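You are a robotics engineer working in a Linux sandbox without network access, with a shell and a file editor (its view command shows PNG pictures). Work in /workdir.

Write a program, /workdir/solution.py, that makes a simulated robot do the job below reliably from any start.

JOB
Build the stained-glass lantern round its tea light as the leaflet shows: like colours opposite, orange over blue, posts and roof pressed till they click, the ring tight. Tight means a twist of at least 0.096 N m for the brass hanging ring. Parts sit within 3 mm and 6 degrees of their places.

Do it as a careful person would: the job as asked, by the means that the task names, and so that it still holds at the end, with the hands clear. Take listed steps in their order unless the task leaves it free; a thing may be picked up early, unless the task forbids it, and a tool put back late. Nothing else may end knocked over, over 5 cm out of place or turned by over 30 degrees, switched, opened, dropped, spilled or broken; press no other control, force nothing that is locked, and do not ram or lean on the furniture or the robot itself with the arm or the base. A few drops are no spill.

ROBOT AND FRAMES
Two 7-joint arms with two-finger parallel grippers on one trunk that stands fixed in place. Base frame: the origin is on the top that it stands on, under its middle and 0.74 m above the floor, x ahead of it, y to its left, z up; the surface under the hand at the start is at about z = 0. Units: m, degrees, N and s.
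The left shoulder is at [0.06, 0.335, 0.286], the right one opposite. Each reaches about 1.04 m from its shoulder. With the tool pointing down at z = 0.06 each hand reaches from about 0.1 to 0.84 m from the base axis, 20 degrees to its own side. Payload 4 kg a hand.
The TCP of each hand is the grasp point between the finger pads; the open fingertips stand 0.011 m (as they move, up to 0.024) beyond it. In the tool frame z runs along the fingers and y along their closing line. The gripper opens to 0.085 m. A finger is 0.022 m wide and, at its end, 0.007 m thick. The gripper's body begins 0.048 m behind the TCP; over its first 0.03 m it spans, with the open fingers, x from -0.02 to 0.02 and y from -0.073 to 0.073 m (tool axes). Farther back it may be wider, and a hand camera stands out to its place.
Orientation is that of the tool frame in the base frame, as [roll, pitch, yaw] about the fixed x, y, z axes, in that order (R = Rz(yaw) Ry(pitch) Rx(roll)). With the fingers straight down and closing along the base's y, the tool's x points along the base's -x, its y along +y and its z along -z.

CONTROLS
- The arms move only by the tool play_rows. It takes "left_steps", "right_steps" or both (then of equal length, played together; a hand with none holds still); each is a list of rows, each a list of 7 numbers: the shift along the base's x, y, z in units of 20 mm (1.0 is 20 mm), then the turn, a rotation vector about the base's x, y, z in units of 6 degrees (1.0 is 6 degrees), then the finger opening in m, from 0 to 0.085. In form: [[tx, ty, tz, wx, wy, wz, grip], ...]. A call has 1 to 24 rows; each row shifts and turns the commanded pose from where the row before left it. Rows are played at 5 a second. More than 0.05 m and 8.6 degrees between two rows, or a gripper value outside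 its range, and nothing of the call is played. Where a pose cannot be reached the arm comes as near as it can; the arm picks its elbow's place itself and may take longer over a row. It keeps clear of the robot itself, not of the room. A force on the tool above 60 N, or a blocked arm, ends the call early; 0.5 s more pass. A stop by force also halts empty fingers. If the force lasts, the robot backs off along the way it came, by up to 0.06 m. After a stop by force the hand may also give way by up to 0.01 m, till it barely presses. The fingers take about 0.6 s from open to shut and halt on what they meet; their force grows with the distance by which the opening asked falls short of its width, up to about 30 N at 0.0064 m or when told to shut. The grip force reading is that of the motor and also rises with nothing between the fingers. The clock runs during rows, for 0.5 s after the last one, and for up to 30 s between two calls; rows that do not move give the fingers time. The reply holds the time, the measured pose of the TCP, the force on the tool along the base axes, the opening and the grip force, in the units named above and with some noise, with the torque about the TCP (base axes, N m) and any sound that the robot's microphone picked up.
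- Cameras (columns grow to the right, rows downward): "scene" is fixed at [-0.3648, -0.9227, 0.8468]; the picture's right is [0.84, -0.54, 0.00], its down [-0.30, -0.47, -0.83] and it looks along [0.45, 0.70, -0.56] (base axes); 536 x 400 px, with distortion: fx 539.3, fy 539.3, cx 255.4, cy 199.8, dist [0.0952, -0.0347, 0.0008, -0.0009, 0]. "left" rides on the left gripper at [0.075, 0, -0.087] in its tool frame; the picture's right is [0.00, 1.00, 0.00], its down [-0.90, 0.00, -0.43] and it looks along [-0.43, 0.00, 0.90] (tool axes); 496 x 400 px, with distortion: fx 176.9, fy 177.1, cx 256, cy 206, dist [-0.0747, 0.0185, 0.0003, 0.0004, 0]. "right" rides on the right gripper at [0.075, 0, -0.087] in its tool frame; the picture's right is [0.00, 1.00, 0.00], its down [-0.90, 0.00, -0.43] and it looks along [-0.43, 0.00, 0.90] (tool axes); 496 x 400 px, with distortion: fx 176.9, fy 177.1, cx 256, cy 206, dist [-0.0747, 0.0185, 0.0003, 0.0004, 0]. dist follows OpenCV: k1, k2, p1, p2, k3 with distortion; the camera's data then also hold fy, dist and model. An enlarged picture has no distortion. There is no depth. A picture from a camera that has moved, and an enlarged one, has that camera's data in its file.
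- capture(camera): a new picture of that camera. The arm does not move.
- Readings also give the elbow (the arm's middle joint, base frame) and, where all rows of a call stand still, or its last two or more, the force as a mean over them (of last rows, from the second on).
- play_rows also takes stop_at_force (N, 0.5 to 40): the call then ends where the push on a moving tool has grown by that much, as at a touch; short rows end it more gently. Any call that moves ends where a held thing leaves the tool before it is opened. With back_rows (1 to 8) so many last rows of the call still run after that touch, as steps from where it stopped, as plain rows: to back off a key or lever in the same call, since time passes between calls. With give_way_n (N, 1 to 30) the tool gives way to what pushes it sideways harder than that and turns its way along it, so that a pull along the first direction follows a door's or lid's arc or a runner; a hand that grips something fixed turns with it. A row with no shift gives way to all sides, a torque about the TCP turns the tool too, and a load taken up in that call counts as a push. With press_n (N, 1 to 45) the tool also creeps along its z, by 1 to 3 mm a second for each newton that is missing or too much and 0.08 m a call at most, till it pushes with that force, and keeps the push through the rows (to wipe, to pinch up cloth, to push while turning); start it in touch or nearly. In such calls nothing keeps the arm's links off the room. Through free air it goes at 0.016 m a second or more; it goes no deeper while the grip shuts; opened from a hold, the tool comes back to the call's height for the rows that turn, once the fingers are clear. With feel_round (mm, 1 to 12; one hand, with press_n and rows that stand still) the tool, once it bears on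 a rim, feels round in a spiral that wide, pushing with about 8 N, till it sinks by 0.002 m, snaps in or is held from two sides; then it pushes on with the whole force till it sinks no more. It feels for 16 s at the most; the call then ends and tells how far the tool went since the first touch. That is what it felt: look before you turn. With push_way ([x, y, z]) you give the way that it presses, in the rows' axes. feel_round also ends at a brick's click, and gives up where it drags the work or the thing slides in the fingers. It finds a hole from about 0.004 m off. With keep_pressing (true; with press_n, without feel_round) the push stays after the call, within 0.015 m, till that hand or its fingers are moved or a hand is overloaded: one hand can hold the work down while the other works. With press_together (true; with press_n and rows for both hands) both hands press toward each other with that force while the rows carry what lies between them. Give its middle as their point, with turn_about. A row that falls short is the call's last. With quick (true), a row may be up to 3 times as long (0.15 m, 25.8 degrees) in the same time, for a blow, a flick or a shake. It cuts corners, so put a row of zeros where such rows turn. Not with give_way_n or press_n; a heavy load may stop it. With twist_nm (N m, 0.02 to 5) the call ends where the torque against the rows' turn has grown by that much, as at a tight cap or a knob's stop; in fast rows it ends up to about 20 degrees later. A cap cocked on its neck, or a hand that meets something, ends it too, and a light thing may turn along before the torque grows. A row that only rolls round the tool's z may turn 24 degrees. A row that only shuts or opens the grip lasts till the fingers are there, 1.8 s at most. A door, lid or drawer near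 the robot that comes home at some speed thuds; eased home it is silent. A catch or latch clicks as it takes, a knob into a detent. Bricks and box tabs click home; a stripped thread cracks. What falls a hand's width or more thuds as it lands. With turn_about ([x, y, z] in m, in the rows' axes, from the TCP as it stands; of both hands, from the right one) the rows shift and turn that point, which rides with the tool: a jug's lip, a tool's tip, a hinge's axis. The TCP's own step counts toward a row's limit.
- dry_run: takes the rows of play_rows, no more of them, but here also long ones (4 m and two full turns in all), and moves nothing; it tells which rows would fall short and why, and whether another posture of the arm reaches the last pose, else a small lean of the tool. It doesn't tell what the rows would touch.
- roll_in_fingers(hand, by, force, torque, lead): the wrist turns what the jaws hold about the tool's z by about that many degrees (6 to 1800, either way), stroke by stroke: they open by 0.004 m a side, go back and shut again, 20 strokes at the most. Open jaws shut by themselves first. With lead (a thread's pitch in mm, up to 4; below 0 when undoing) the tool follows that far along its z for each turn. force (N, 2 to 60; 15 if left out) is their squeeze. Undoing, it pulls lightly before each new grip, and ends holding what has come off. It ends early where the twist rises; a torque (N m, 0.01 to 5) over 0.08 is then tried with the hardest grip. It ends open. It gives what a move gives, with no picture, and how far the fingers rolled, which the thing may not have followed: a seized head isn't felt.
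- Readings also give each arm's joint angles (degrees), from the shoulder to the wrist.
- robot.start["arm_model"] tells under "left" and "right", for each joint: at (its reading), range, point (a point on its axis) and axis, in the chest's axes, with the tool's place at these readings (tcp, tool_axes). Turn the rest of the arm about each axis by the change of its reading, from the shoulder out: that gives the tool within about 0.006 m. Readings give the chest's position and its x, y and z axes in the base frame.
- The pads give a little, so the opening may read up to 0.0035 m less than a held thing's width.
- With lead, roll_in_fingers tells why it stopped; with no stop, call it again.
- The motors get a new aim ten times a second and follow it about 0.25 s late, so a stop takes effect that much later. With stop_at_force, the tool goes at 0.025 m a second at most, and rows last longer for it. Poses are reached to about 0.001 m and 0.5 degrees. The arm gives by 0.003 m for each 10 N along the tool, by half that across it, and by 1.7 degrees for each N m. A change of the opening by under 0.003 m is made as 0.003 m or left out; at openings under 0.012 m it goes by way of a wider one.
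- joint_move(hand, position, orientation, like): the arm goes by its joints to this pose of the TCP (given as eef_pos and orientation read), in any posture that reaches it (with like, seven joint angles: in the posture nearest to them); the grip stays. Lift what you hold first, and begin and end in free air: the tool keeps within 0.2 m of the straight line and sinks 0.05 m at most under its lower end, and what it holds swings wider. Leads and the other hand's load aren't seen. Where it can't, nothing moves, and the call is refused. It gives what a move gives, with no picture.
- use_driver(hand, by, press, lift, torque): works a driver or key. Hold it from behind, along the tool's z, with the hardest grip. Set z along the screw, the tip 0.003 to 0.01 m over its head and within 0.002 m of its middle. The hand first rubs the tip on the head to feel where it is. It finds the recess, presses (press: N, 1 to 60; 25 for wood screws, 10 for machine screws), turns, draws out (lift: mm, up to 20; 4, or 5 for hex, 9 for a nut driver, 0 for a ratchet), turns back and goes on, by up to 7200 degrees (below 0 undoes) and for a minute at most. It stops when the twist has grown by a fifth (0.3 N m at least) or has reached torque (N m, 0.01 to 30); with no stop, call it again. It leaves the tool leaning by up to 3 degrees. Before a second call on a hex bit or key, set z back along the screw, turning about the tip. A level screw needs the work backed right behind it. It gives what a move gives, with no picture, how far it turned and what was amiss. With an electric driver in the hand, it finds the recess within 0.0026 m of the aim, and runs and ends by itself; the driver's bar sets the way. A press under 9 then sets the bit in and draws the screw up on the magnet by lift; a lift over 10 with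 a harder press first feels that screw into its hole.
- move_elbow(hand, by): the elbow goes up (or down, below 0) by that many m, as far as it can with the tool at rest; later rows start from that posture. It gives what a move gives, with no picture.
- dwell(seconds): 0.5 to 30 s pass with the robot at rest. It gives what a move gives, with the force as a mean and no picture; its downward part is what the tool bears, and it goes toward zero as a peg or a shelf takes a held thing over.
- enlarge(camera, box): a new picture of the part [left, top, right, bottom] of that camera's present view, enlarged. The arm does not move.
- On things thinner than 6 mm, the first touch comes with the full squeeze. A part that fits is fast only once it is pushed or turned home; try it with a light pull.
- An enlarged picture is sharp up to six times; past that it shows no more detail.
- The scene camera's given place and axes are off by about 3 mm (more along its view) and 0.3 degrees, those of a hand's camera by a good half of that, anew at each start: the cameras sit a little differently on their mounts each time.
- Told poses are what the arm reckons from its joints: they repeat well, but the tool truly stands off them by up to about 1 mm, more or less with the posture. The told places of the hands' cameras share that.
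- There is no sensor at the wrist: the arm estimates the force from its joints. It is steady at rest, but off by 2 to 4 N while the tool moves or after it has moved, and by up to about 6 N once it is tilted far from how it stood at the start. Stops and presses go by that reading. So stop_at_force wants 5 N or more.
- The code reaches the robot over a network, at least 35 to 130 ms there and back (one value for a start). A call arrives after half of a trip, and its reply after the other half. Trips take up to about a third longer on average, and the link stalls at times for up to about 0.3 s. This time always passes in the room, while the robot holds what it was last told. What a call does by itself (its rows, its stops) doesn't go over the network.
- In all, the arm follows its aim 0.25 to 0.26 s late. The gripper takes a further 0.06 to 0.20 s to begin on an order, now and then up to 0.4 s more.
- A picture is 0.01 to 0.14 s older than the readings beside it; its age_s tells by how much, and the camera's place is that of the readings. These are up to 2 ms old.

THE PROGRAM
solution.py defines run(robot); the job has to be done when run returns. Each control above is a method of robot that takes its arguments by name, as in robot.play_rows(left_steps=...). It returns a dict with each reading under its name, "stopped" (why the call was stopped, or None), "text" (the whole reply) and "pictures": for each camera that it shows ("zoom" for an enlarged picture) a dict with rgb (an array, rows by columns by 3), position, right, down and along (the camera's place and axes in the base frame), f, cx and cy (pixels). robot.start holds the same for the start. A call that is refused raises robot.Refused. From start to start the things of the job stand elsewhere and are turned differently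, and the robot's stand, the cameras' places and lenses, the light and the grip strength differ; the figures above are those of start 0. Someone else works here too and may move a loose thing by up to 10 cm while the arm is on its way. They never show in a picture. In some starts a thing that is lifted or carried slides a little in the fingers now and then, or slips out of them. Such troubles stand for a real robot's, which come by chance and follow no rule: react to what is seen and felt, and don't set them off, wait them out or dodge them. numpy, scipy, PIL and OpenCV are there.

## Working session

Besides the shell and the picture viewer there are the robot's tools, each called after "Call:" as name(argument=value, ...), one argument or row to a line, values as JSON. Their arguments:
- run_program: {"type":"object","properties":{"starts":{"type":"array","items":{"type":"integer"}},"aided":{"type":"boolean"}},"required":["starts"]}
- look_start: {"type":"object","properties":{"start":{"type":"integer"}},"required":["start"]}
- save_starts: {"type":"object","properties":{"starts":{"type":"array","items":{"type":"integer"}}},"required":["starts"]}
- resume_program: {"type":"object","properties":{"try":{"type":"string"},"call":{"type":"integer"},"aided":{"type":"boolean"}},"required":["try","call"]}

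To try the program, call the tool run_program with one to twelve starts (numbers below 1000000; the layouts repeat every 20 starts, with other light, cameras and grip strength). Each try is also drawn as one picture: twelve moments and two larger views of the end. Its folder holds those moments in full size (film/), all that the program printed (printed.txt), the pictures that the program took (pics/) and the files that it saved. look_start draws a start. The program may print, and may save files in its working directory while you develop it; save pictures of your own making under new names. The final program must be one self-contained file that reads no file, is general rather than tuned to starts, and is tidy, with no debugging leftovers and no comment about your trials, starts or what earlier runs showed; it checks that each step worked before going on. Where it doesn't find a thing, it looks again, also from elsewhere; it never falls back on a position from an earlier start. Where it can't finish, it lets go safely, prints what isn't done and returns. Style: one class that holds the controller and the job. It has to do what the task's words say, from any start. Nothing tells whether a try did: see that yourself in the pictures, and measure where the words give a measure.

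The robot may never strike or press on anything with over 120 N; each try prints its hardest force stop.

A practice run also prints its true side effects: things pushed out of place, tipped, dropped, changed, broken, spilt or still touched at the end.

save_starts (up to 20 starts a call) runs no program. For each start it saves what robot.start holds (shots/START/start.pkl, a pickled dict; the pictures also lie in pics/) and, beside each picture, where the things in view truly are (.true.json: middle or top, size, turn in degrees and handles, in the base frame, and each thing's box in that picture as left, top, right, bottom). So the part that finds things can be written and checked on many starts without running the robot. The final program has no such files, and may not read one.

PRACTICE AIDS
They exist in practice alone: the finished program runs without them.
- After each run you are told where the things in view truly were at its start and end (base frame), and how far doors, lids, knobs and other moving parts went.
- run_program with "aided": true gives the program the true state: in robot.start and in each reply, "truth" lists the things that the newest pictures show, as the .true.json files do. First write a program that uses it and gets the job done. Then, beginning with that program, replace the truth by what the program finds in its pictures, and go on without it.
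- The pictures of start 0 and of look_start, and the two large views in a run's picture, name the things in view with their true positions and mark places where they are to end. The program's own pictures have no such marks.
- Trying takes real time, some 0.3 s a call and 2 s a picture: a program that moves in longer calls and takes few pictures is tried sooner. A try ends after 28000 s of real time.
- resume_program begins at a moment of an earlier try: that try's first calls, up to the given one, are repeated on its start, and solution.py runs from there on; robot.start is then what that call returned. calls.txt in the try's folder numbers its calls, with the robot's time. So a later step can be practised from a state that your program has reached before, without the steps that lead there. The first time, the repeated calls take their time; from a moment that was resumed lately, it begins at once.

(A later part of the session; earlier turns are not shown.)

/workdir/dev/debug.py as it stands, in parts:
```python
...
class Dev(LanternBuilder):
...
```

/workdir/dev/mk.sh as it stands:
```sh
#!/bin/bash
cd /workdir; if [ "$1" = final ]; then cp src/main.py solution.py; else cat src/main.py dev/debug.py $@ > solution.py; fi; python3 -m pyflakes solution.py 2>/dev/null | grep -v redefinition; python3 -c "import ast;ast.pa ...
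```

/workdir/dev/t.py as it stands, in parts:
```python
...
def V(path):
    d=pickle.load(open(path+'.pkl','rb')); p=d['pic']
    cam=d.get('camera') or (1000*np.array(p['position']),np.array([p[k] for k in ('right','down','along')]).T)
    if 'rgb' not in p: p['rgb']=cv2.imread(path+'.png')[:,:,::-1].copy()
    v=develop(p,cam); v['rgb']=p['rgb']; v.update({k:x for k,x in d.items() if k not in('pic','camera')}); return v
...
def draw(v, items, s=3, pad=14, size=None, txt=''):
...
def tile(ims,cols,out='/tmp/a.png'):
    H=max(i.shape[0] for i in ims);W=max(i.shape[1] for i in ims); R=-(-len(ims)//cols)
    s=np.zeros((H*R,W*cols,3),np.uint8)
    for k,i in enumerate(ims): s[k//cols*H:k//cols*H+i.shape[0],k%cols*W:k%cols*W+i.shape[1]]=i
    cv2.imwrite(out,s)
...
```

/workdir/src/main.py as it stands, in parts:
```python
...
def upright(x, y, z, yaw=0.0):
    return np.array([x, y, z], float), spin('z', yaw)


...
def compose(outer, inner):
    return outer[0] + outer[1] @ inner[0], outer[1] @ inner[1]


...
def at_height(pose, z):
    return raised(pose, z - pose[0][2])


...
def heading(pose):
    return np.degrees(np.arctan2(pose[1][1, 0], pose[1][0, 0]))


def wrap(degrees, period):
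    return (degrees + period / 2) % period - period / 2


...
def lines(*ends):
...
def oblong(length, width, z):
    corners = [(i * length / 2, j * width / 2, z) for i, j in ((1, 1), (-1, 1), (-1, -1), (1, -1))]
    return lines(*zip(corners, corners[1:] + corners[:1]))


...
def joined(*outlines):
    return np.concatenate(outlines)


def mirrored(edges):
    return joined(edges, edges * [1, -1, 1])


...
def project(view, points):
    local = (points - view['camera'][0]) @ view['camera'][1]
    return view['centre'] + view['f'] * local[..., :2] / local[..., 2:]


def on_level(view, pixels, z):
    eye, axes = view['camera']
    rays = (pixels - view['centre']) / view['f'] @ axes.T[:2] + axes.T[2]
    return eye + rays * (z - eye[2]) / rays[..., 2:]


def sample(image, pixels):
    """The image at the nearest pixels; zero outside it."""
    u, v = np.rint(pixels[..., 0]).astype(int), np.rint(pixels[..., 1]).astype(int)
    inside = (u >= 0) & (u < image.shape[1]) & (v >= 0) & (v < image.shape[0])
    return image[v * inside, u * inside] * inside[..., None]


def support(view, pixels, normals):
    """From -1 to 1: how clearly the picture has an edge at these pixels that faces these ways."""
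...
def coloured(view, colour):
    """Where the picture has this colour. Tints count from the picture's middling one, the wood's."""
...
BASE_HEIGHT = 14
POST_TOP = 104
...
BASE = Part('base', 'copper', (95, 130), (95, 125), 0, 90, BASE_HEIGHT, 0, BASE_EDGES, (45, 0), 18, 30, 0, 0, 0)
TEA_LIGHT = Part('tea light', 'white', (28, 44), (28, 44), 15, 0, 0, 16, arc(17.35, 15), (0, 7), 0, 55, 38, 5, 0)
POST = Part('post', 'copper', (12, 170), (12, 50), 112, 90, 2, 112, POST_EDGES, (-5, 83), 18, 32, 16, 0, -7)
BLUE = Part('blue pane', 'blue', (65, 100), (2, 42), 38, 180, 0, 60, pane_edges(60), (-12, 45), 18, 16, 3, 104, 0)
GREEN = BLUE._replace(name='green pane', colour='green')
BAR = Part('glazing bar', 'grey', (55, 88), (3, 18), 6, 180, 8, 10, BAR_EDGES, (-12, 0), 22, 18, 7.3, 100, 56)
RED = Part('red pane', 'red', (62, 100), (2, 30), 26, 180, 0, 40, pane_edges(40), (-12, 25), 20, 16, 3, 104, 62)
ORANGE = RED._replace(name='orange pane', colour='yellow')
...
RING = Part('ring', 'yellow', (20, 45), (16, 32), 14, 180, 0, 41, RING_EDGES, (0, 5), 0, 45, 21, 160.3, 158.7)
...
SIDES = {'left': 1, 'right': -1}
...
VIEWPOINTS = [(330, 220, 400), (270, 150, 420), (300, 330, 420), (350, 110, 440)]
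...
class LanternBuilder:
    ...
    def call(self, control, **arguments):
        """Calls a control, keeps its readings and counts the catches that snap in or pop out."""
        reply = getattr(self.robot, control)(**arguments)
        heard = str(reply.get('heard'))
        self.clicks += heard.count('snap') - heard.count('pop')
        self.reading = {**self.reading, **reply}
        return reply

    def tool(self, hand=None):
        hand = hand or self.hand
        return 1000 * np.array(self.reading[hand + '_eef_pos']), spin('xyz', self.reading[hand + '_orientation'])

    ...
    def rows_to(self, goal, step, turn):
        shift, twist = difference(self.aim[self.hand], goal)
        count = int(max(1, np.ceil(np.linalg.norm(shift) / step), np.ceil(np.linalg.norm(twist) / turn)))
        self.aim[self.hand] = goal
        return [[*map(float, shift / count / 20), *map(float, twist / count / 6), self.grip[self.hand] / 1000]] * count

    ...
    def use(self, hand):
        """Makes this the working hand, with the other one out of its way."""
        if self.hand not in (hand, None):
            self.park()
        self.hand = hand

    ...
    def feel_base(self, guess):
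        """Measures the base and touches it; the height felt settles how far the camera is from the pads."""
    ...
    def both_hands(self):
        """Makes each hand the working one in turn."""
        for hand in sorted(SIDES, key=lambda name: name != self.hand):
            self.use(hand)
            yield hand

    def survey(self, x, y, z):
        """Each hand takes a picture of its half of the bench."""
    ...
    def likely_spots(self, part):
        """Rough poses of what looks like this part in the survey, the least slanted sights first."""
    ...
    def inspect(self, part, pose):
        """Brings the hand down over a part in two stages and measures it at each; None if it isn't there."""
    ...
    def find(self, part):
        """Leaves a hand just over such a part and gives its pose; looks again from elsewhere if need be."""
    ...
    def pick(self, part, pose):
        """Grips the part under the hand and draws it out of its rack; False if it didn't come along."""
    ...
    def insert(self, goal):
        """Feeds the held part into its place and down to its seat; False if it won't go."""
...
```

View /tmp/a.png

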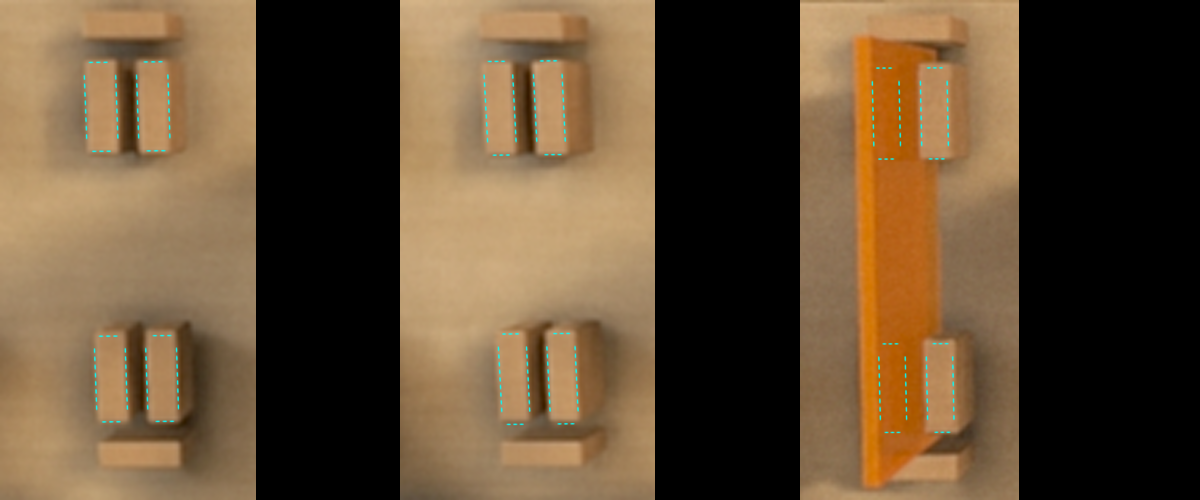

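```bash
cd /workdir; sed -i 's/POST_EDGES, (-5, 83)/POST_EDGES, (-5, 70)/; s/pane_edges(60), (-12, 45)/pane_edges(60), (-12, 32)/; s/pane_edges(40), (-12, 25)/pane_edges(40), (-12, 15)/' src/main.py
cat > dev/e12.py <<'E'


def run(robot):
    d = Dev(robot)
    seed = int(abs(robot.start['left_eef_pos'][0]) * 1e5) % 1000
    rng = np.random.default_rng(seed)
    try:
        base = d.find(BASE)
        for _ in d.both_hands():
            base = d.feel_base(base)
        d.lantern = upright(*base[0], wrap(heading(base), 90)); d.board = base[0][2] - BASE_HEIGHT; d.ceiling = base[0][2] + POST_TOP + 25
        _pickle.dump({k: v for k, v in vars(d).items() if k in ('mount', 'lantern', 'board', 'ceiling')}, open('calib.pkl', 'wb'))
        for part in (TEA_LIGHT, RING, BAR, BAR, BLUE, GREEN, POST, POST, ORANGE, RED):
            d.spots[part.name] = d.spots.get(part.name) or d.likely_spots(part)
        for part in (TEA_LIGHT, RING, BAR, BAR, BLUE, GREEN, POST, POST, ORANGE, RED):
            if not d.spots[part.name]: continue
            spot = d.spots[part.name].pop(0)
            d.use('left' if spot[0][1] > -50 else 'right')
            pose = d.inspect(part, spot)
            if not pose or not d.pick(part, pose):
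                print('no pick', part.name); continue
            start = d.aim[d.hand]; level = d.ceiling + d.hold[0][2]
            goal = compose(compose(d.lantern, upright(0, 0, 129, 90 * SIDES[d.hand] * rng.integers(2) * (part is not POST))), d.hold)
            rows = [r for g in [at_height(start, level)] * 2 + [at_height(goal, level)] for r in d.rows_to(g, 40, 8)]
            k = int(rng.integers(0, max(2, len(rows) - 3)))
            rows = [list(r) for r in rows[:k + 3]]
            for r in rows[k:]: r[6] = (part.held + 6) / 1000
            d.part = None; d.grip[d.hand] = part.held + 6
            r = d.call('play_rows', **{d.hand + '_steps': rows}); d.aim[d.hand] = d.tool()
            print('dropped', part.name, 'from', pose[0].round(), 'row', k, 'heard', r.get('heard'))
        for vp in VIEWPOINTS[:2]:
            d.survey(*vp)
            for v in d.surveys: pass
        for t in d.reading['truth']: print(t)
        _pickle.dump({k: v for k, v in vars(d).items() if k in ('aim', 'grip', 'mount', 'hand', 'lantern', 'board', 'ceiling', 'clicks', 'catches', 'done', 'calls', 'n')}, open('stateX.pkl', 'wb'))
    except Exception:
        print(_tb.format_exc())
    print('t', d.reading['t'], 'calls', d.calls, 'pictures', d.n, 'clicks', d.clicks)
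E
dev/mk.sh dev/e12.py
```

```text
(no output)
```

Call:
run_program(
  starts=[3,4,5,6],
  aided=true,
)

```text
start 3: the program ran to its end; ended at 205 s after 154 calls; force stops 0; side effects: none; picture: runs/018_start3/film.png
truly, at the start (base frame, m): white tea light middle [0.32, 0.2, 0.023], turned -90.0 degrees; tall blue pane middle [0.213, 0.065, 0.045], turned 0.0 degrees; grey glazing bar middle [0.213, 0.245, 0.028], turned 0.0 degrees; short orange pane middle [0.213, -0.165, 0.035], turned 0.0 degrees; tall blue pane middle [0.213, 0.11, 0.045], turned 0.0 degrees; grey glazing bar middle [0.213, 0.285, 0.028], turned 0.0 degrees; short orange pane middle [0.213, -0.21, 0.035], turned 0.0 degrees; tall green pane middle [0.213, 0.155, 0.045], turned 0.0 degrees; grey glazing bar middle [0.213, 0.325, 0.028], turned 0.0 degrees; short red pane middle [0.213, -0.255, 0.035], turned 0.0 degrees; tall green pane middle [0.213, 0.2, 0.045], turned 0.0 degrees; grey glazing bar middle [0.213, 0.365, 0.028], turned 0.0 degrees; short red pane middle [0.213, -0.3, 0.035], turned 0.0 degrees; grooved lantern post middle [0.273, -0.365, 0.073], turned -90.0 degrees; grooved lantern post middle [0.273, -0.425, 0.073], turned -90.0 degrees; grooved lantern post middle [0.217, -0.365, 0.073], turned -90.0 degrees
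truly, at the end (base frame, m): white tea light middle [0.32, 0.2, 0.023], turned -90.0 degrees; tall blue pane middle [0.213, 0.065, 0.045], turned 0.0 degrees; grey glazing bar middle [0.222, 0.091, 0.02], turned -4.0 degrees; short orange pane middle [0.213, -0.164, 0.035], turned 0.0 degrees; tall blue pane middle [0.217, 0.11, 0.059], turned 0.0 degrees; grey glazing bar middle [0.213, 0.298, 0.019], turned -6.0 degrees; short orange pane middle [0.185, -0.191, 0.025], turned -1.0 degrees; tall green pane middle [0.213, 0.155, 0.045], turned 0.0 degrees; grey glazing bar middle [0.213, 0.325, 0.028], turned 0.0 degrees; short red pane middle [0.206, -0.132, 0.02], turned 0.0 degrees; tall green pane middle [0.216, 0.193, 0.041], turned 0.0 degrees; grey glazing bar middle [0.213, 0.365, 0.028], turned 0.0 degrees; short red pane middle [0.213, -0.3, 0.035], turned 0.0 degrees; grooved lantern post middle [0.278, -0.217, 0.043], turned -119.0 degrees; grooved lantern post middle [0.273, -0.425, 0.073], turned -90.0 degrees; grooved lantern post middle [0.218, -0.429, 0.036], turned -89.0 degrees
ed orange pane from [ 213. -213.   15.] row 7 heard thud
dropped red pane from [ 212. -255.   15.] row 6 heard None
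{'name': 'white tea light', 'centre': [0.32, 0.2, 0.023], 'size': [0.038, 0.038, 0.016], 'yaw': -90.0, 'tilt': 0, 'foot_top_z': [0.015, 0.031]}
{'name': 'tall blue pane', 'centre': [0.213, 0.065, 0.045], 'size': [0.076, 0.003, 0.06], 'yaw': 0.0, 'tilt': 0, 'foot_top_z': [0.015, 0.075]}
{'name': 'grey glazing bar', 'centre': [0.222, 0.091, 0.02], 'size': [0.076, 0.007, 0.01], 'yaw': -4.0, 'tilt': 0, 'foot_top_z': [0.015, 0.025]}
{'name': 'short orange pane', 'centre': [0.213, -0.164, 0.035], 'size': [0.076, 0.003, 0.04], 'yaw': 0.0, 'tilt': 3, 'foot_top_z': [0.015, 0.055]}
{'name': 'tall blue pane', 'centre': [0.217, 0.11, 0.059], 'size': [0.076, 0.003, 0.06], 'yaw': 0.0, 'tilt': 11, 'foot_top_z': [0.023, 0.096]}
{'name': 'grey glazing bar', 'centre': [0.213, 0.298, 0.019], 'size': [0.076, 0.007, 0.01], 'yaw': -6.0, 'tilt': 90, 'foot_top_z': [0.015, 0.022]}
{'name': 'short orange pane', 'centre': [0.185, -0.191, 0.025], 'size': [0.076, 0.003, 0.04], 'yaw': -1.0, 'tilt': 62, 'foot_top_z': [0.015, 0.036]}
{'name': 'tall green pane', 'centre': [0.213, 0.155, 0.045], 'size': [0.076, 0.003, 0.06], 'yaw': 0.0, 'tilt': 0, 'foot_top_z': [0.015, 0.075]}
{'name': 'grey glazing bar', 'centre': [0.213, 0.325, 0.028], 'size': [0.076, 0.007, 0.01], 'yaw': 0.0, 'tilt': 0, 'foot_top_z': [0.023, 0.033]}
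{'name': 'short red pane', 'centre': [0.206, -0.132, 0.02], 'size': [0.076, 0.003, 0.04], 'yaw': 0.0, 'tilt': 80, 'foot_top_z': [0.015, 0.025]}
{'name': 'tall green pane', 'centre': [0.216, 0.193, 0.041], 'size': [0.076, 0.003, 0.06], 'yaw': 0.0, 'tilt': 90, 'foot_top_z': [0.039, 0.042]}
{'name': 'grey glazing bar', 'centre': [0.213, 0.365, 0.028], 'size': [0.076, 0.007, 0.01], 'yaw': 0.0, 'tilt': 0, 'foot_top_z': [0.023, 0.033]}
{'name': 'short red pane', 'centre': [0.213, -0.3, 0.035], 'size': [0.076, 0.003, 0.04], 'yaw': 0.0, 'tilt': 0, 'foot_top_z': [0.015, 0.055]}
{'name': 'grooved lantern post', 'centre': [0.278, -0.217, 0.043], 'size': [0.016, 0.016, 0.112], 'yaw': -119.0, 'tilt': 69, 'foot_top_z': [0.012, 0.074]}
{'name': 'grooved lantern post', 'centre': [0.273, -0.425, 0.073], 'size': [0.016, 0.016, 0.112], 'yaw': -90.0, 'tilt': 0, 'foot_top_z': [0.017, 0.129]}
{'name': 'grooved lantern post', 'centre': [0.218, -0.429, 0.036], 'size': [0.016, 0.016, 0.112], 'yaw': -89.0, 'tilt': 82, 'foot_top_z': [0.021, 0.051]}
t 205.3 calls 154 pictures 44 clicks 0

start 4: the program ran to its end; ended at 214 s after 155 calls; force stops 0; side effects: none; picture: runs/018_start4/film.png
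truly, at the start (base frame, m): white tea light middle [0.32, 0.2, 0.023], turned -90.0 degrees; tall blue pane middle [0.213, 0.065, 0.045], turned 0.0 degrees; grey glazing bar middle [0.213, 0.245, 0.028], turned 0.0 degrees; short orange pane middle [0.213, -0.165, 0.035], turned 0.0 degrees; tall blue pane middle [0.213, 0.11, 0.045], turned 0.0 degrees; grey glazing bar middle [0.213, 0.285, 0.028], turned 0.0 degrees; short orange pane middle [0.213, -0.21, 0.035], turned 0.0 degrees; tall green pane middle [0.213, 0.155, 0.045], turned 0.0 degrees; grey glazing bar middle [0.213, 0.325, 0.028], turned 0.0 degrees; short red pane middle [0.213, -0.255, 0.035], turned 0.0 degrees; tall green pane middle [0.213, 0.2, 0.045], turned 0.0 degrees; grey glazing bar middle [0.213, 0.365, 0.028], turned 0.0 degrees; short red pane middle [0.213, -0.3, 0.035], turned 0.0 degrees; grooved lantern post middle [0.273, -0.365, 0.073], turned -90.0 degrees; grooved lantern post middle [0.273, -0.425, 0.073], turned -90.0 degrees; grooved lantern post middle [0.217, -0.365, 0.073], turned -90.0 degrees
truly, at the end (base frame, m): white tea light middle [0.324, 0.197, 0.023], turned -90.0 degrees; tall blue pane middle [0.213, 0.065, 0.045], turned 0.0 degrees; grey glazing bar middle [0.209, 0.278, 0.019], turned 0.0 degrees; short orange pane middle [0.213, -0.165, 0.035], turned 0.0 degrees; tall blue pane middle [0.044, 0.068, 0.002], turned -46.0 degrees; grey glazing bar middle [0.213, 0.285, 0.028], turned 0.0 degrees; short orange pane middle [0.203, -0.122, 0.026], turned -51.0 degrees; tall green pane middle [0.213, 0.155, 0.045], turned 0.0 degrees; grey glazing bar middle [0.213, 0.325, 0.028], turned 0.0 degrees; short red pane middle [0.212, -0.225, 0.026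], turned 0.0 degrees; tall green pane middle [0.274, 0.113, 0.042], turned 81.0 degrees; grey glazing bar middle [0.213, 0.365, 0.028], turned 0.0 degrees; short red pane middle [0.213, -0.3, 0.035], turned 0.0 degrees; grooved lantern post middle [0.273, -0.365, 0.073], turned -85.0 degrees; grooved lantern post middle [0.273, -0.425, 0.073], turned -90.0 degrees; grooved lantern post middle [0.217, -0.365, 0.073], turned -92.0 degrees
orange pane from [ 212. -210.   15.] row 11 heard thud
dropped red pane from [ 212. -255.   15.] row 4 heard thud
{'name': 'white tea light', 'centre': [0.324, 0.197, 0.023], 'size': [0.038, 0.038, 0.016], 'yaw': -90.0, 'tilt': 0, 'foot_top_z': [0.015, 0.031]}
{'name': 'tall blue pane', 'centre': [0.213, 0.065, 0.045], 'size': [0.076, 0.003, 0.06], 'yaw': 0.0, 'tilt': 0, 'foot_top_z': [0.015, 0.075]}
{'name': 'grey glazing bar', 'centre': [0.209, 0.278, 0.019], 'size': [0.076, 0.007, 0.01], 'yaw': 0.0, 'tilt': 90, 'foot_top_z': [0.015, 0.022]}
{'name': 'short orange pane', 'centre': [0.213, -0.165, 0.035], 'size': [0.076, 0.003, 0.04], 'yaw': 0.0, 'tilt': 1, 'foot_top_z': [0.015, 0.055]}
{'name': 'tall blue pane', 'centre': [0.044, 0.068, 0.002], 'size': [0.076, 0.003, 0.06], 'yaw': -46.0, 'tilt': 90, 'foot_top_z': [0.0, 0.003]}
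{'name': 'grey glazing bar', 'centre': [0.213, 0.285, 0.028], 'size': [0.076, 0.007, 0.01], 'yaw': 0.0, 'tilt': 0, 'foot_top_z': [0.023, 0.033]}
{'name': 'short orange pane', 'centre': [0.203, -0.122, 0.026], 'size': [0.076, 0.003, 0.04], 'yaw': -51.0, 'tilt': 98, 'foot_top_z': [0.015, 0.037]}
{'name': 'tall green pane', 'centre': [0.213, 0.155, 0.045], 'size': [0.076, 0.003, 0.06], 'yaw': 0.0, 'tilt': 0, 'foot_top_z': [0.015, 0.075]}
{'name': 'grey glazing bar', 'centre': [0.213, 0.325, 0.028], 'size': [0.076, 0.007, 0.01], 'yaw': 0.0, 'tilt': 0, 'foot_top_z': [0.023, 0.033]}
{'name': 'short red pane', 'centre': [0.212, -0.225, 0.026], 'size': [0.076, 0.003, 0.04], 'yaw': 0.0, 'tilt': 59, 'foot_top_z': [0.015, 0.038]}
{'name': 'tall green pane', 'centre': [0.274, 0.113, 0.042], 'size': [0.076, 0.003, 0.06], 'yaw': 81.0, 'tilt': 91, 'foot_top_z': [0.015, 0.07]}
{'name': 'grey glazing bar', 'centre': [0.213, 0.365, 0.028], 'size': [0.076, 0.007, 0.01], 'yaw': 0.0, 'tilt': 0, 'foot_top_z': [0.023, 0.033]}
{'name': 'short red pane', 'centre': [0.213, -0.3, 0.035], 'size': [0.076, 0.003, 0.04], 'yaw': 0.0, 'tilt': 0, 'foot_top_z': [0.015, 0.055]}
{'name': 'grooved lantern post', 'centre': [0.273, -0.365, 0.073], 'size': [0.016, 0.016, 0.112], 'yaw': -85.0, 'tilt': 0, 'foot_top_z': [0.017, 0.129]}
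{'name': 'grooved lantern post', 'centre': [0.273, -0.425, 0.073], 'size': [0.016, 0.016, 0.112], 'yaw': -90.0, 'tilt': 0, 'foot_top_z': [0.017, 0.129]}
{'name': 'grooved lantern post', 'centre': [0.217, -0.365, 0.073], 'size': [0.016, 0.016, 0.112], 'yaw': -92.0, 'tilt': 0, 'foot_top_z': [0.017, 0.129]}
t 213.7 calls 155 pictures 44 clicks 0

start 5: the program ran to its end; ended at 186 s after 139 calls; force stops 0; side effects: none; picture: runs/018_start5/film.png
truly, at the start (base frame, m): white tea light middle [0.32, 0.2, 0.023], turned -90.0 degrees; tall blue pane middle [0.213, 0.065, 0.045], turned 0.0 degrees; grey glazing bar middle [0.213, 0.245, 0.028], turned 0.0 degrees; short orange pane middle [0.213, -0.165, 0.035], turned 0.0 degrees; tall blue pane middle [0.213, 0.11, 0.045], turned 0.0 degrees; grey glazing bar middle [0.213, 0.285, 0.028], turned 0.0 degrees; short orange pane middle [0.213, -0.21, 0.035], turned 0.0 degrees; tall green pane middle [0.213, 0.155, 0.045], turned 0.0 degrees; grey glazing bar middle [0.213, 0.325, 0.028], turned 0.0 degrees; short red pane middle [0.213, -0.255, 0.035], turned 0.0 degrees; tall green pane middle [0.213, 0.2, 0.045], turned 0.0 degrees; grey glazing bar middle [0.213, 0.365, 0.028], turned 0.0 degrees; short red pane middle [0.213, -0.3, 0.035], turned 0.0 degrees; grooved lantern post middle [0.273, -0.365, 0.073], turned -90.0 degrees; grooved lantern post middle [0.273, -0.425, 0.073], turned -90.0 degrees; grooved lantern post middle [0.217, -0.365, 0.073], turned -90.0 degrees
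truly, at the end (base frame, m): white tea light middle [0.278, 0.253, 0.023], turned -84.0 degrees; tall blue pane middle [0.213, 0.064, 0.045], turned 0.0 degrees; grey glazing bar middle [0.213, 0.244, 0.028], turned 0.0 degrees; short orange pane middle [0.213, -0.164, 0.035], turned 0.0 degrees; tall blue pane middle [0.213, 0.124, 0.041], turned 0.0 degrees; grey glazing bar middle [0.213, 0.258, 0.02], turned 1.0 degrees; short orange pane middle [0.213, -0.21, 0.035], turned 0.0 degrees; tall green pane middle [0.213, 0.156, 0.045], turned 0.0 degrees; grey glazing bar middle [0.213, 0.325, 0.028], turned 0.0 degrees; short red pane middle [0.219, -0.177, 0.032], turned 0.0 degrees; tall green pane middle [0.224, 0.097, 0.044], turned 0.0 degrees; grey glazing bar middle [0.213, 0.365, 0.028], turned 0.0 degrees; short red pane middle [0.213, -0.3, 0.035], turned 0.0 degrees; grooved lantern post middle [0.213, -0.356, 0.044], turned -64.0 degrees; grooved lantern post middle [0.273, -0.425, 0.073], turned -90.0 degrees; grooved lantern post middle [0.161, -0.383, 0.022], turned -69.0 degrees
opped orange pane from [ 213. -209.   15.] row 0 heard None
dropped red pane from [ 213. -254.   15.] row 5 heard thud
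{'name': 'white tea light', 'centre': [0.278, 0.253, 0.023], 'size': [0.038, 0.038, 0.016], 'yaw': -84.0, 'tilt': 0, 'foot_top_z': [0.015, 0.031]}
{'name': 'tall blue pane', 'centre': [0.213, 0.064, 0.045], 'size': [0.076, 0.003, 0.06], 'yaw': 0.0, 'tilt': 2, 'foot_top_z': [0.015, 0.075]}
{'name': 'grey glazing bar', 'centre': [0.213, 0.244, 0.028], 'size': [0.076, 0.007, 0.01], 'yaw': 0.0, 'tilt': 22, 'foot_top_z': [0.022, 0.034]}
{'name': 'short orange pane', 'centre': [0.213, -0.164, 0.035], 'size': [0.076, 0.003, 0.04], 'yaw': 0.0, 'tilt': 4, 'foot_top_z': [0.015, 0.055]}
{'name': 'tall blue pane', 'centre': [0.213, 0.124, 0.041], 'size': [0.076, 0.003, 0.06], 'yaw': 0.0, 'tilt': 90, 'foot_top_z': [0.039, 0.042]}
{'name': 'grey glazing bar', 'centre': [0.213, 0.258, 0.02], 'size': [0.076, 0.007, 0.01], 'yaw': 1.0, 'tilt': 0, 'foot_top_z': [0.015, 0.025]}
{'name': 'short orange pane', 'centre': [0.213, -0.21, 0.035], 'size': [0.076, 0.003, 0.04], 'yaw': 0.0, 'tilt': 0, 'foot_top_z': [0.015, 0.055]}
{'name': 'tall green pane', 'centre': [0.213, 0.156, 0.045], 'size': [0.076, 0.003, 0.06], 'yaw': 0.0, 'tilt': 2, 'foot_top_z': [0.015, 0.075]}
{'name': 'grey glazing bar', 'centre': [0.213, 0.325, 0.028], 'size': [0.076, 0.007, 0.01], 'yaw': 0.0, 'tilt': 0, 'foot_top_z': [0.023, 0.033]}
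{'name': 'short red pane', 'centre': [0.219, -0.177, 0.032], 'size': [0.076, 0.003, 0.04], 'yaw': 0.0, 'tilt': 33, 'foot_top_z': [0.015, 0.05]}
{'name': 'tall green pane', 'centre': [0.224, 0.097, 0.044], 'size': [0.076, 0.003, 0.06], 'yaw': 0.0, 'tilt': 90, 'foot_top_z': [0.042, 0.045]}
{'name': 'grey glazing bar', 'centre': [0.213, 0.365, 0.028], 'size': [0.076, 0.007, 0.01], 'yaw': 0.0, 'tilt': 0, 'foot_top_z': [0.023, 0.033]}
{'name': 'short red pane', 'centre': [0.213, -0.3, 0.035], 'size': [0.076, 0.003, 0.04], 'yaw': 0.0, 'tilt': 0, 'foot_top_z': [0.015, 0.055]}
{'name': 'grooved lantern post', 'centre': [0.213, -0.356, 0.044], 'size': [0.016, 0.016, 0.112], 'yaw': -64.0, 'tilt': 65, 'foot_top_z': [0.012, 0.076]}
{'name': 'grooved lantern post', 'centre': [0.273, -0.425, 0.073], 'size': [0.016, 0.016, 0.112], 'yaw': -90.0, 'tilt': 0, 'foot_top_z': [0.017, 0.129]}
{'name': 'grooved lantern post', 'centre': [0.161, -0.383, 0.022], 'size': [0.016, 0.016, 0.112], 'yaw': -69.0, 'tilt': 104, 'foot_top_z': [0.0, 0.044]}
t 185.6 calls 139 pictures 41 clicks 0

start 6: the program ran to its end; ended at 193 s after 145 calls; force stops 0; side effects: none; picture: runs/018_start6/film.png
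truly, at the start (base frame, m): white tea light middle [0.32, 0.2, 0.023], turned -90.0 degrees; tall blue pane middle [0.213, 0.065, 0.045], turned 0.0 degrees; grey glazing bar middle [0.213, 0.245, 0.028], turned 0.0 degrees; short orange pane middle [0.213, -0.165, 0.035], turned 0.0 degrees; tall blue pane middle [0.213, 0.11, 0.045], turned 0.0 degrees; grey glazing bar middle [0.213, 0.285, 0.028], turned 0.0 degrees; short orange pane middle [0.213, -0.21, 0.035], turned 0.0 degrees; tall green pane middle [0.213, 0.155, 0.045], turned 0.0 degrees; grey glazing bar middle [0.213, 0.325, 0.028], turned 0.0 degrees; short red pane middle [0.213, -0.255, 0.035], turned 0.0 degrees; tall green pane middle [0.213, 0.2, 0.045], turned 0.0 degrees; grey glazing bar middle [0.213, 0.365, 0.028], turned 0.0 degrees; short red pane middle [0.213, -0.3, 0.035], turned 0.0 degrees; grooved lantern post middle [0.273, -0.365, 0.073], turned -90.0 degrees; grooved lantern post middle [0.273, -0.425, 0.073], turned -90.0 degrees; grooved lantern post middle [0.217, -0.365, 0.073], turned -90.0 degrees
truly, at the end (base frame, m): white tea light middle [0.344, 0.108, 0.023], turned -118.0 degrees; tall blue pane middle [0.213, 0.065, 0.045], turned 0.0 degrees; grey glazing bar middle [0.212, 0.213, 0.019], turned 0.0 degrees; short orange pane middle [0.213, -0.165, 0.035], turned 0.0 degrees; tall blue pane middle [0.214, 0.029, 0.045], turned 10.0 degrees; grey glazing bar middle [0.221, 0.152, 0.076], turned 0.0 degrees; short orange pane middle [0.213, -0.211, 0.035], turned 0.0 degrees; tall green pane middle [0.213, 0.154, 0.045], turned 0.0 degrees; grey glazing bar middle [0.213, 0.325, 0.028], turned 0.0 degrees; short red pane middle [0.139, -0.254, 0.018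], turned -167.0 degrees; tall green pane middle [0.21, 0.174, 0.04], turned 0.0 degrees; grey glazing bar middle [0.213, 0.365, 0.028], turned 0.0 degrees; short red pane middle [0.213, -0.3, 0.035], turned 0.0 degrees; grooved lantern post middle [0.273, -0.365, 0.073], turned -89.0 degrees; grooved lantern post middle [0.273, -0.425, 0.073], turned -90.0 degrees; grooved lantern post middle [0.264, -0.178, 0.03], turned -81.0 degrees
[ 217. -365.   17.] row 7 heard thud
no pick orange pane
dropped red pane from [ 213. -254.   15.] row 4 heard thud
{'name': 'white tea light', 'centre': [0.344, 0.108, 0.023], 'size': [0.038, 0.038, 0.016], 'yaw': -118.0, 'tilt': 0, 'foot_top_z': [0.015, 0.031]}
{'name': 'tall blue pane', 'centre': [0.213, 0.065, 0.045], 'size': [0.076, 0.003, 0.06], 'yaw': 0.0, 'tilt': 0, 'foot_top_z': [0.015, 0.075]}
{'name': 'grey glazing bar', 'centre': [0.212, 0.213, 0.019], 'size': [0.076, 0.007, 0.01], 'yaw': 0.0, 'tilt': 90, 'foot_top_z': [0.015, 0.022]}
{'name': 'short orange pane', 'centre': [0.213, -0.165, 0.035], 'size': [0.076, 0.003, 0.04], 'yaw': 0.0, 'tilt': 0, 'foot_top_z': [0.015, 0.055]}
{'name': 'tall blue pane', 'centre': [0.214, 0.029, 0.045], 'size': [0.076, 0.003, 0.06], 'yaw': 10.0, 'tilt': 46, 'foot_top_z': [0.014, 0.076]}
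{'name': 'grey glazing bar', 'centre': [0.221, 0.152, 0.076], 'size': [0.076, 0.007, 0.01], 'yaw': 0.0, 'tilt': 32, 'foot_top_z': [0.07, 0.082]}
{'name': 'short orange pane', 'centre': [0.213, -0.211, 0.035], 'size': [0.076, 0.003, 0.04], 'yaw': 0.0, 'tilt': 4, 'foot_top_z': [0.015, 0.055]}
{'name': 'tall green pane', 'centre': [0.213, 0.154, 0.045], 'size': [0.076, 0.003, 0.06], 'yaw': 0.0, 'tilt': 2, 'foot_top_z': [0.015, 0.075]}
{'name': 'grey glazing bar', 'centre': [0.213, 0.325, 0.028], 'size': [0.076, 0.007, 0.01], 'yaw': 0.0, 'tilt': 0, 'foot_top_z': [0.023, 0.033]}
{'name': 'short red pane', 'centre': [0.139, -0.254, 0.018], 'size': [0.076, 0.003, 0.04], 'yaw': -167.0, 'tilt': 90, 'foot_top_z': [0.0, 0.035]}
{'name': 'tall green pane', 'centre': [0.21, 0.174, 0.04], 'size': [0.076, 0.003, 0.06], 'yaw': 0.0, 'tilt': 36, 'foot_top_z': [0.015, 0.065]}
{'name': 'grey glazing bar', 'centre': [0.213, 0.365, 0.028], 'size': [0.076, 0.007, 0.01], 'yaw': 0.0, 'tilt': 0, 'foot_top_z': [0.023, 0.033]}
{'name': 'short red pane', 'centre': [0.213, -0.3, 0.035], 'size': [0.076, 0.003, 0.04], 'yaw': 0.0, 'tilt': 0, 'foot_top_z': [0.015, 0.055]}
{'name': 'grooved lantern post', 'centre': [0.273, -0.365, 0.073], 'size': [0.016, 0.016, 0.112], 'yaw': -89.0, 'tilt': 0, 'foot_top_z': [0.017, 0.129]}
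{'name': 'grooved lantern post', 'centre': [0.273, -0.425, 0.073], 'size': [0.016, 0.016, 0.112], 'yaw': -90.0, 'tilt': 0, 'foot_top_z': [0.017, 0.129]}
{'name': 'grooved lantern post', 'centre': [0.264, -0.178, 0.03], 'size': [0.016, 0.016, 0.112], 'yaw': -81.0, 'tilt': 95, 'foot_top_z': [0.015, 0.044]}
t 192.7 calls 145 pictures 42 clicks 0
```

```bash
cd /workdir; for s in 3 4 5 6; do echo "-- $s"; grep -E 'dropped|no pick|Trace' runs/018_start$s/printed.txt; done; cat > /tmp/v.py <<'E'
import sys; sys.path.insert(0,'/workdir/dev')
from t import *
ims=[]
for s in (3,4,5,6):
    for g in sorted(glob.glob(f'runs/018_start{s}/p*survey.png'))[-4:]:
        im=cv2.imread(g)[30:290]; im=(255*(im/255.)**0.8).astype(np.uint8); ims.append(im)
tile(ims,4)
E
python3 /tmp/v.py
```

```text
-- 3
dropped tea light from [320. 200.  15.] row 3 heard thud
dropped ring from [320. 279.  15.] row 0 heard None
dropped glazing bar from [212. 245.  23.] row 7 heard thud
dropped glazing bar from [212. 285.  23.] row 1 heard None
dropped blue pane from [212. 110.  15.] row 2 heard None
dropped green pane from [213. 200.  15.] row 4 heard thud
dropped post from [ 272. -365.   17.] row 8 heard thud
dropped post from [ 216. -365.   17.] row 2 heard thud
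dropped orange pane from [ 213. -213.   15.] row 7 heard thud
dropped red pane from [ 212. -255.   15.] row 6 heard None
-- 4
dropped tea light from [320. 200.  15.] row 3 heard thud
dropped ring from [320. 279.  15.] row 2 heard thud
dropped glazing bar from [213. 245.  23.] row 3 heard thud
dropped glazing bar from [213. 285.  23.] row 1 heard None
dropped blue pane from [213. 110.  15.] row 7 heard None
dropped green pane from [213. 200.  15.] row 6 heard thud
dropped post from [ 273. -364.   17.] row 1 heard None
dropped post from [ 217. -365.   17.] row 1 heard None
dropped orange pane from [ 212. -210.   15.] row 11 heard thud
dropped red pane from [ 212. -255.   15.] row 4 heard thud
-- 5
no pick tea light
dropped ring from [320. 279.  15.] row 3 heard None
dropped glazing bar from [213. 245.  23.] row 1 heard None
dropped glazing bar from [212. 285.  23.] row 4 heard thud
dropped blue pane from [213. 110.  15.] row 4 heard thud
dropped green pane from [213. 200.  15.] row 8 heard thud
dropped post from [ 273. -365.   17.] row 3 heard thud
no pick post
dropped orange pane from [ 213. -209.   15.] row 0 heard None
dropped red pane from [ 213. -254.   15.] row 5 heard thud
-- 6
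no pick tea light
dropped ring from [320. 280.  15.] row 12 heard thud
dropped glazing bar from [213. 245.  23.] row 3 heard None
dropped glazing bar from [212. 285.  23.] row 7 heard None
dropped blue pane from [213. 110.  15.] row 5 heard thud
dropped green pane from [213. 201.  15.] row 4 heard None
dropped post from [ 274. -365.   17.] row 1 heard None
dropped post from [ 217. -365.   17.] row 7 heard thud
no pick orange pane
dropped red pane from [ 213. -254.   15.] row 4 heard thud
```

View /tmp/a.png

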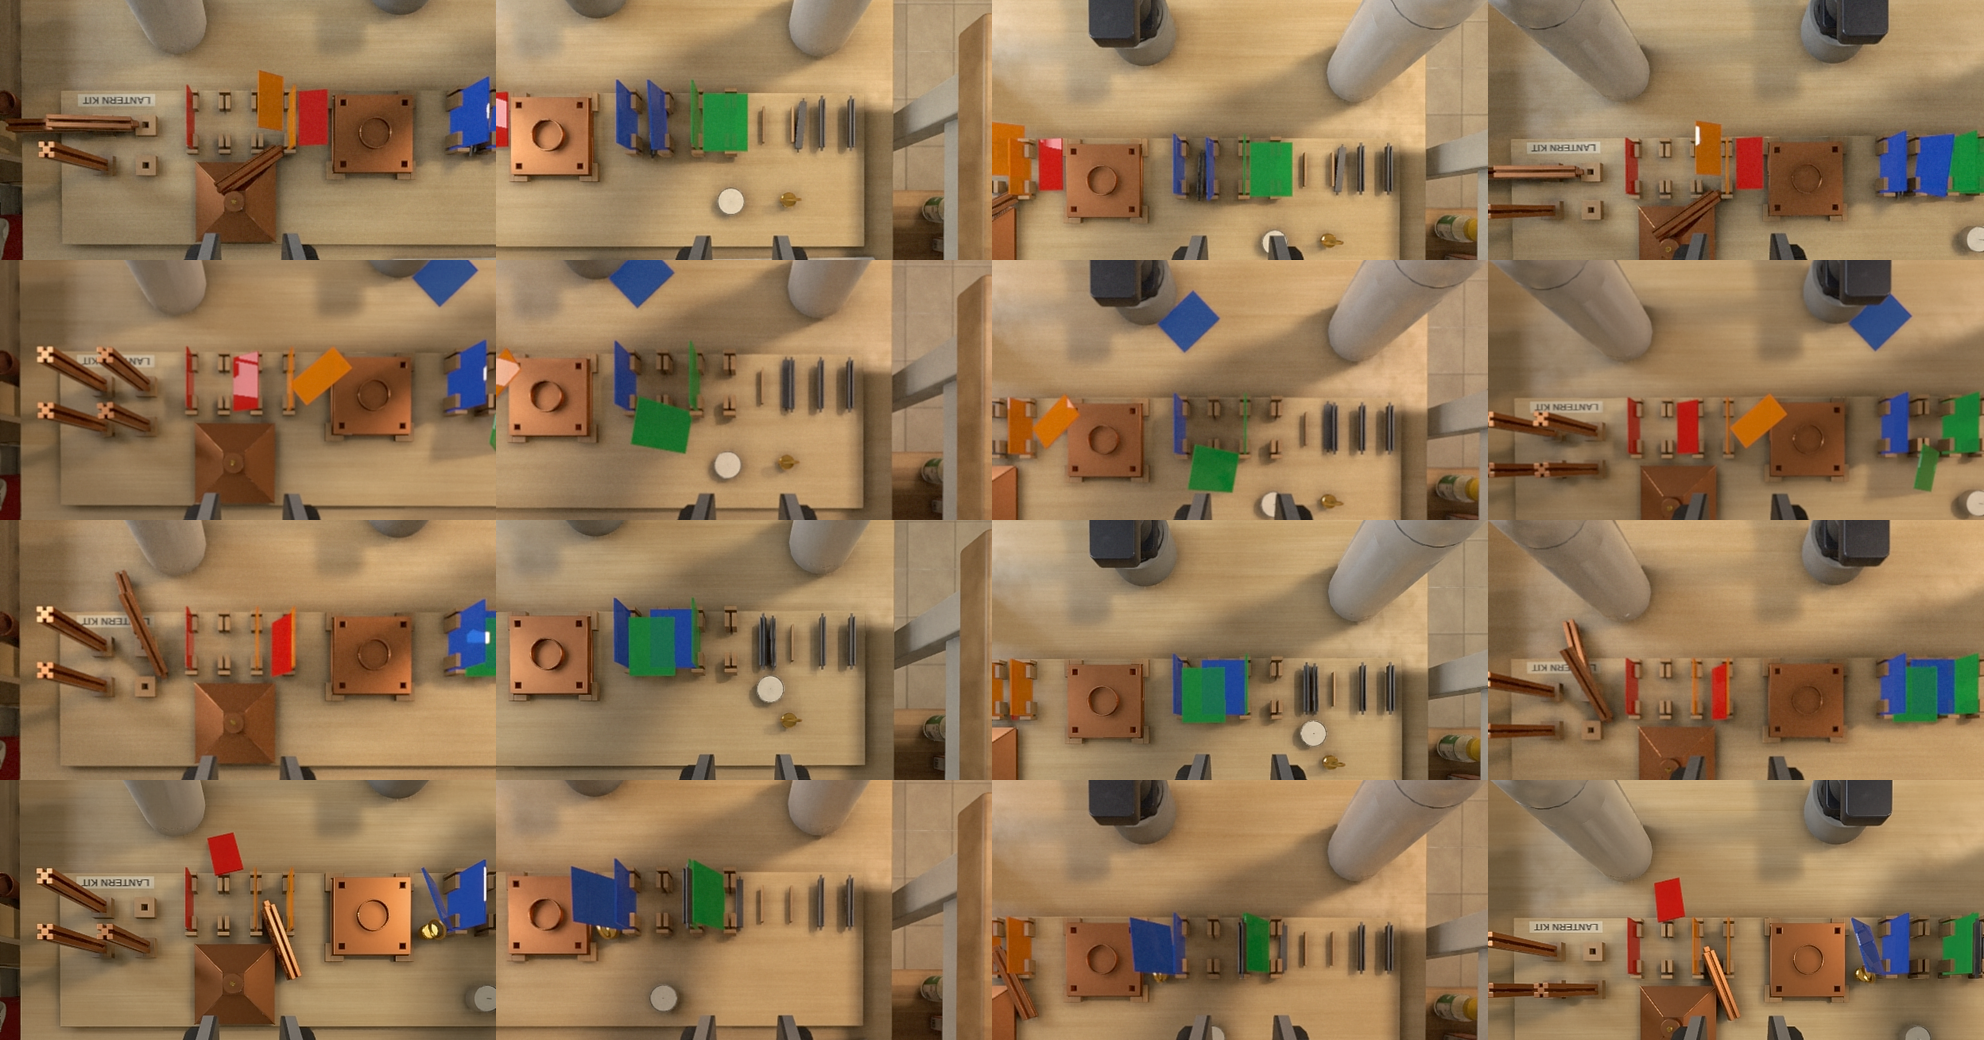

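```bash
cd /workdir; cat > dev/est.py <<'E'
import sys; sys.path.insert(0,'/workdir/dev')
from t import *
import time
def drawn2(view, edges, origins, axes):
    ends = project(view, origins[:, None] + edges.reshape(-1, 3) @ axes.transpose(0, 2, 1)).reshape(len(origins), -1, 2, 2)
    halves = (ends[:, :, 1] - ends[:, :, 0]) / 2
    return ends.mean(2), halves[..., ::-1] * [1, -1] / (np.linalg.norm(halves, axis=-1, keepdims=True) + 1e-9)
def grid(xs, ys, z=0): return np.array([(x, y, z) for x in xs for y in ys], float)
def shape(name):
    # frame: x long axis, z = face normal (up), origin centre
    if name == 'post':
        e = mirrored(lines(((-48, 7.9, 7.9), (56, 7.9, 7.9)), ((-48, 2.17, 7.9), (56, 2.17, 7.9)), ((56, 2.17, 7.9), (56, 7.9, 7.9)), ((-48, 2.17, 7.9), (-48, 7.9, 7.9))))
        return e, grid(np.linspace(-50, 50, 9), (-4, 4), 4), joined(grid(np.linspace(-50, 50, 6), (-16, 16)), grid((-62, 62), (-4, 4)))
    L, W, T = {'bar': (70, 9, 7), 'tall': (76, 60, 0), 'short': (76, 40, 0)}[name]
    e = oblong(L, W, T / 2)
    if name == 'bar':
        return e, grid(np.linspace(-32, 32, 7), (-2, 2)), joined(grid(np.linspace(-32, 32, 5), (-10, 10)), grid((-44, 44), (-2, 2)))
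    return e, grid(np.linspace(-L/2+3, L/2-3, 5), np.linspace(-W/2+3, W/2-3, 4)), oblong(L + 8, W + 8, 0).mean(1)[::2]
def likeness(views, sh, O, A, wo):
    e, inn, out = sh; tot = 0
    for v in views:
        pix = lambda p: project(v, O[:, None] + p @ A.transpose(0, 2, 1))
        tot = tot + support(v, *drawn2(v, e, O, A)).mean(1) + sample(v['mask'], pix(inn)).mean((1, 2)) - wo * sample(v['mask'], pix(out)).mean((1, 2))
    return tot / len(views)
def blurred(v, mask, px):
    return {**v, 'slopes': cv2.GaussianBlur(v['slopes'], (0, 0), px), 'mask': cv2.GaussianBlur(mask.astype(np.float32), (0, 0), px)[..., None]}
def locate(views, masks, name, near, rng, N=20000, wo=0.6):
    sh = shape(name)
    v = views[0]
    pts = on_level(v, np.argwhere(masks[0])[:, ::-1], 30); keep = np.linalg.norm(pts[:, :2] - near, axis=1) < 60
    pix = np.argwhere(masks[0])[:, ::-1][keep]
    if not len(pix): return None, 0
    O = on_level(v, pix[rng.integers(len(pix), size=N)], rng.uniform(2, 60, (N, 1)))
    steep = 30 if name in ('post', 'bar') else 80
    A = Rotation.from_euler('xyz', rng.uniform(-1, 1, (N, 3)) * [steep, steep*.7, 180], degrees=True).as_matrix()
    for keep, step in ((300, 6), (150, 4), (80, 3), (40, 2), (20, 1.2), (10, .7), (4, .4)):
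        vs = [blurred(v, m, max(0.3, 0.5 * step * v['f'] / v['camera'][0][2])) for v, m in zip(views, masks)]
        s = likeness(vs, sh, O, A, wo); i = np.argsort(-s)[:keep]; O, A, s = O[i], A[i], s[i]
        for _ in range(40):
            O2 = O + rng.normal(0, step / 2, O.shape) * [1, 1, 2]; A2 = A @ Rotation.from_rotvec(rng.normal(0, step / 80, O.shape) * ([5, 2, 1] if steep == 30 else [2, 2, 1])).as_matrix()
            s2 = likeness(vs, sh, O2, A2, wo); b = s2 > s; O[b], A[b], s[b] = O2[b], A2[b], s2[b]
    i = s.argmax(); return (O[i], A[i]), s[i]
KIND = {'grey glazing bar': ('bar', 'grey'), 'grooved lantern post': ('post', 'copper'), 'tall blue pane': ('tall', 'blue'), 'tall green pane': ('tall', 'green'), 'short red pane': ('short', 'red'), 'short orange pane': ('short', 'yellow')}
if __name__ == '__main__':
    ims = []; rng = np.random.default_rng(0)
    for s in (3, 4, 5, 6):
        vs = [V(g[:-4]) for g in sorted(glob.glob(f'runs/018_start{s}/p*survey.png'))[-4:]]
        for t in vs[-1]['truth']:
            if t['name'] not in KIND or t['tilt'] < 8: continue
            c = 1000 * np.array(t['centre']); name, col = KIND[t['name']]
            views = [v for v in vs if (v['hand'] == 'left') == (c[1] > -50)]
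            masks = [coloured(v, col) for v in views]
            t0 = time.time(); P, q = locate(views, masks, name, c[:2], rng)
            if P is None: print(s, t['name'], 'none'); continue
            tilt = np.degrees(np.arccos(abs(P[1][2, 0 if name == 'post' else 1])))
            print(s, t['name'], c, t['yaw'], t['tilt'], '| err', P[0] - c, f'yaw {heading(P):.0f} tilt {tilt:.0f} q {q:.2f} {time.time() - t0:.1f}s')
            ims.append(draw(views[0], [(shape(name)[0], P)], size=(220, 220), txt=f'{s} {q:.2f}'))
    tile(ims, 7)
E
python3 dev/est.py
```

```text
3 tall blue pane [217. 110.  59.] 0.0 11 | err [-1.05 -0.27  4.05] yaw 179 tilt 11 q 1.52 1.1s
3 grey glazing bar [213. 298.  19.] -6.0 90 | err [-0.44 23.37 14.44] yaw -7 tilt 54 q 1.60 0.7s
3 short orange pane [ 185. -191.   25.] -1.0 62 | err [-4.73 -2.39 -0.52] yaw -0 tilt 62 q 1.72 1.0s
3 short red pane [ 206. -132.   20.] 0.0 80 | err [-4.3  -1.17 -1.47] yaw 0 tilt 79 q 1.87 1.0s
3 tall green pane [216. 193.  41.] 0.0 90 | err [-2.28  0.25 -1.78] yaw 180 tilt 89 q 1.82 1.0s
3 grooved lantern post [ 278. -217.   43.] -119.0 69 | err [-2.15 -3.06 -1.36] yaw -54 tilt 76 q 1.34 1.2s
3 grooved lantern post [ 218. -429.   36.] -89.0 82 | err [-8.76  5.72 18.73] yaw -95 tilt 77 q 1.68 1.1s
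4 grey glazing bar [209. 278.  19.] 0.0 90 | err [ 3.88 -0.66 14.36] yaw -3 tilt 67 q 1.51 0.7s
4 tall blue pane [44. 68.  2.] -46.0 90 | err [0.61 0.7  0.64] yaw 134 tilt 89 q 1.84 1.0s
4 short orange pane [ 203. -122.   26.] -51.0 98 | err [-0.98  1.16 -0.23] yaw -51 tilt 77 q 1.76 1.0s
4 short red pane [ 212. -225.   26.] 0.0 59 | err [-0.34 -0.17  0.81] yaw -179 tilt 58 q 1.53 1.0s
4 tall green pane [274. 113.  42.] 81.0 91 | err [-0.56 -1.14 -3.21] yaw -100 tilt 89 q 1.84 1.0s
5 grey glazing bar [213. 244.  28.] 0.0 22 | err [ 0.87 -0.53 -4.45] yaw -179 tilt 55 q 1.63 0.7s
5 tall blue pane [213. 124.  41.] 0.0 90 | err [-0.13 14.36  0.87] yaw 1 tilt 33 q 1.57 1.0s
5 short red pane [ 219. -177.   32.] 0.0 33 | err [-0.07 -0.35 -1.03] yaw 0 tilt 34 q 1.82 1.0s
5 tall green pane [224.  97.  44.] 0.0 90 | err [-1.66 -1.62 -2.31] yaw -179 tilt 87 q 1.84 0.9s
5 grooved lantern post [ 213. -356.   44.] -64.0 65 | err [-1.38 -1.3  -4.19] yaw -161 tilt 64 q 1.52 1.2s
5 grooved lantern post [ 161. -383.   22.] -69.0 104 | err [52.05 27.07 21.38] yaw -160 tilt 67 q 1.52 1.1s
6 grey glazing bar [212. 213.  19.] 0.0 90 | err [ 0.29 -0.3  11.47] yaw -3 tilt 23 q 1.46 0.7s
6 tall blue pane [214.  29.  45.] 10.0 46 | err [-2.65 -3.31 -2.08] yaw -169 tilt 46 q 1.55 0.9s
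6 grey glazing bar [221. 152.  76.] 0.0 32 | err [ 1.42 -1.99  1.9 ] yaw -1 tilt 40 q 1.61 0.7s
6 short red pane [ 139. -254.   18.] -167.0 90 | err [-4.1  -0.44 -7.22] yaw 12 tilt 89 q 1.87 1.0s
6 tall green pane [210. 174.  40.] 0.0 36 | err [-1.22 -1.36  2.72] yaw -178 tilt 37 q 1.77 1.0s
6 grooved lantern post [ 264. -178.   30.] -81.0 95 | err [-0.87  1.05 -6.05] yaw 22 tilt 87 q 1.59 1.2s
```

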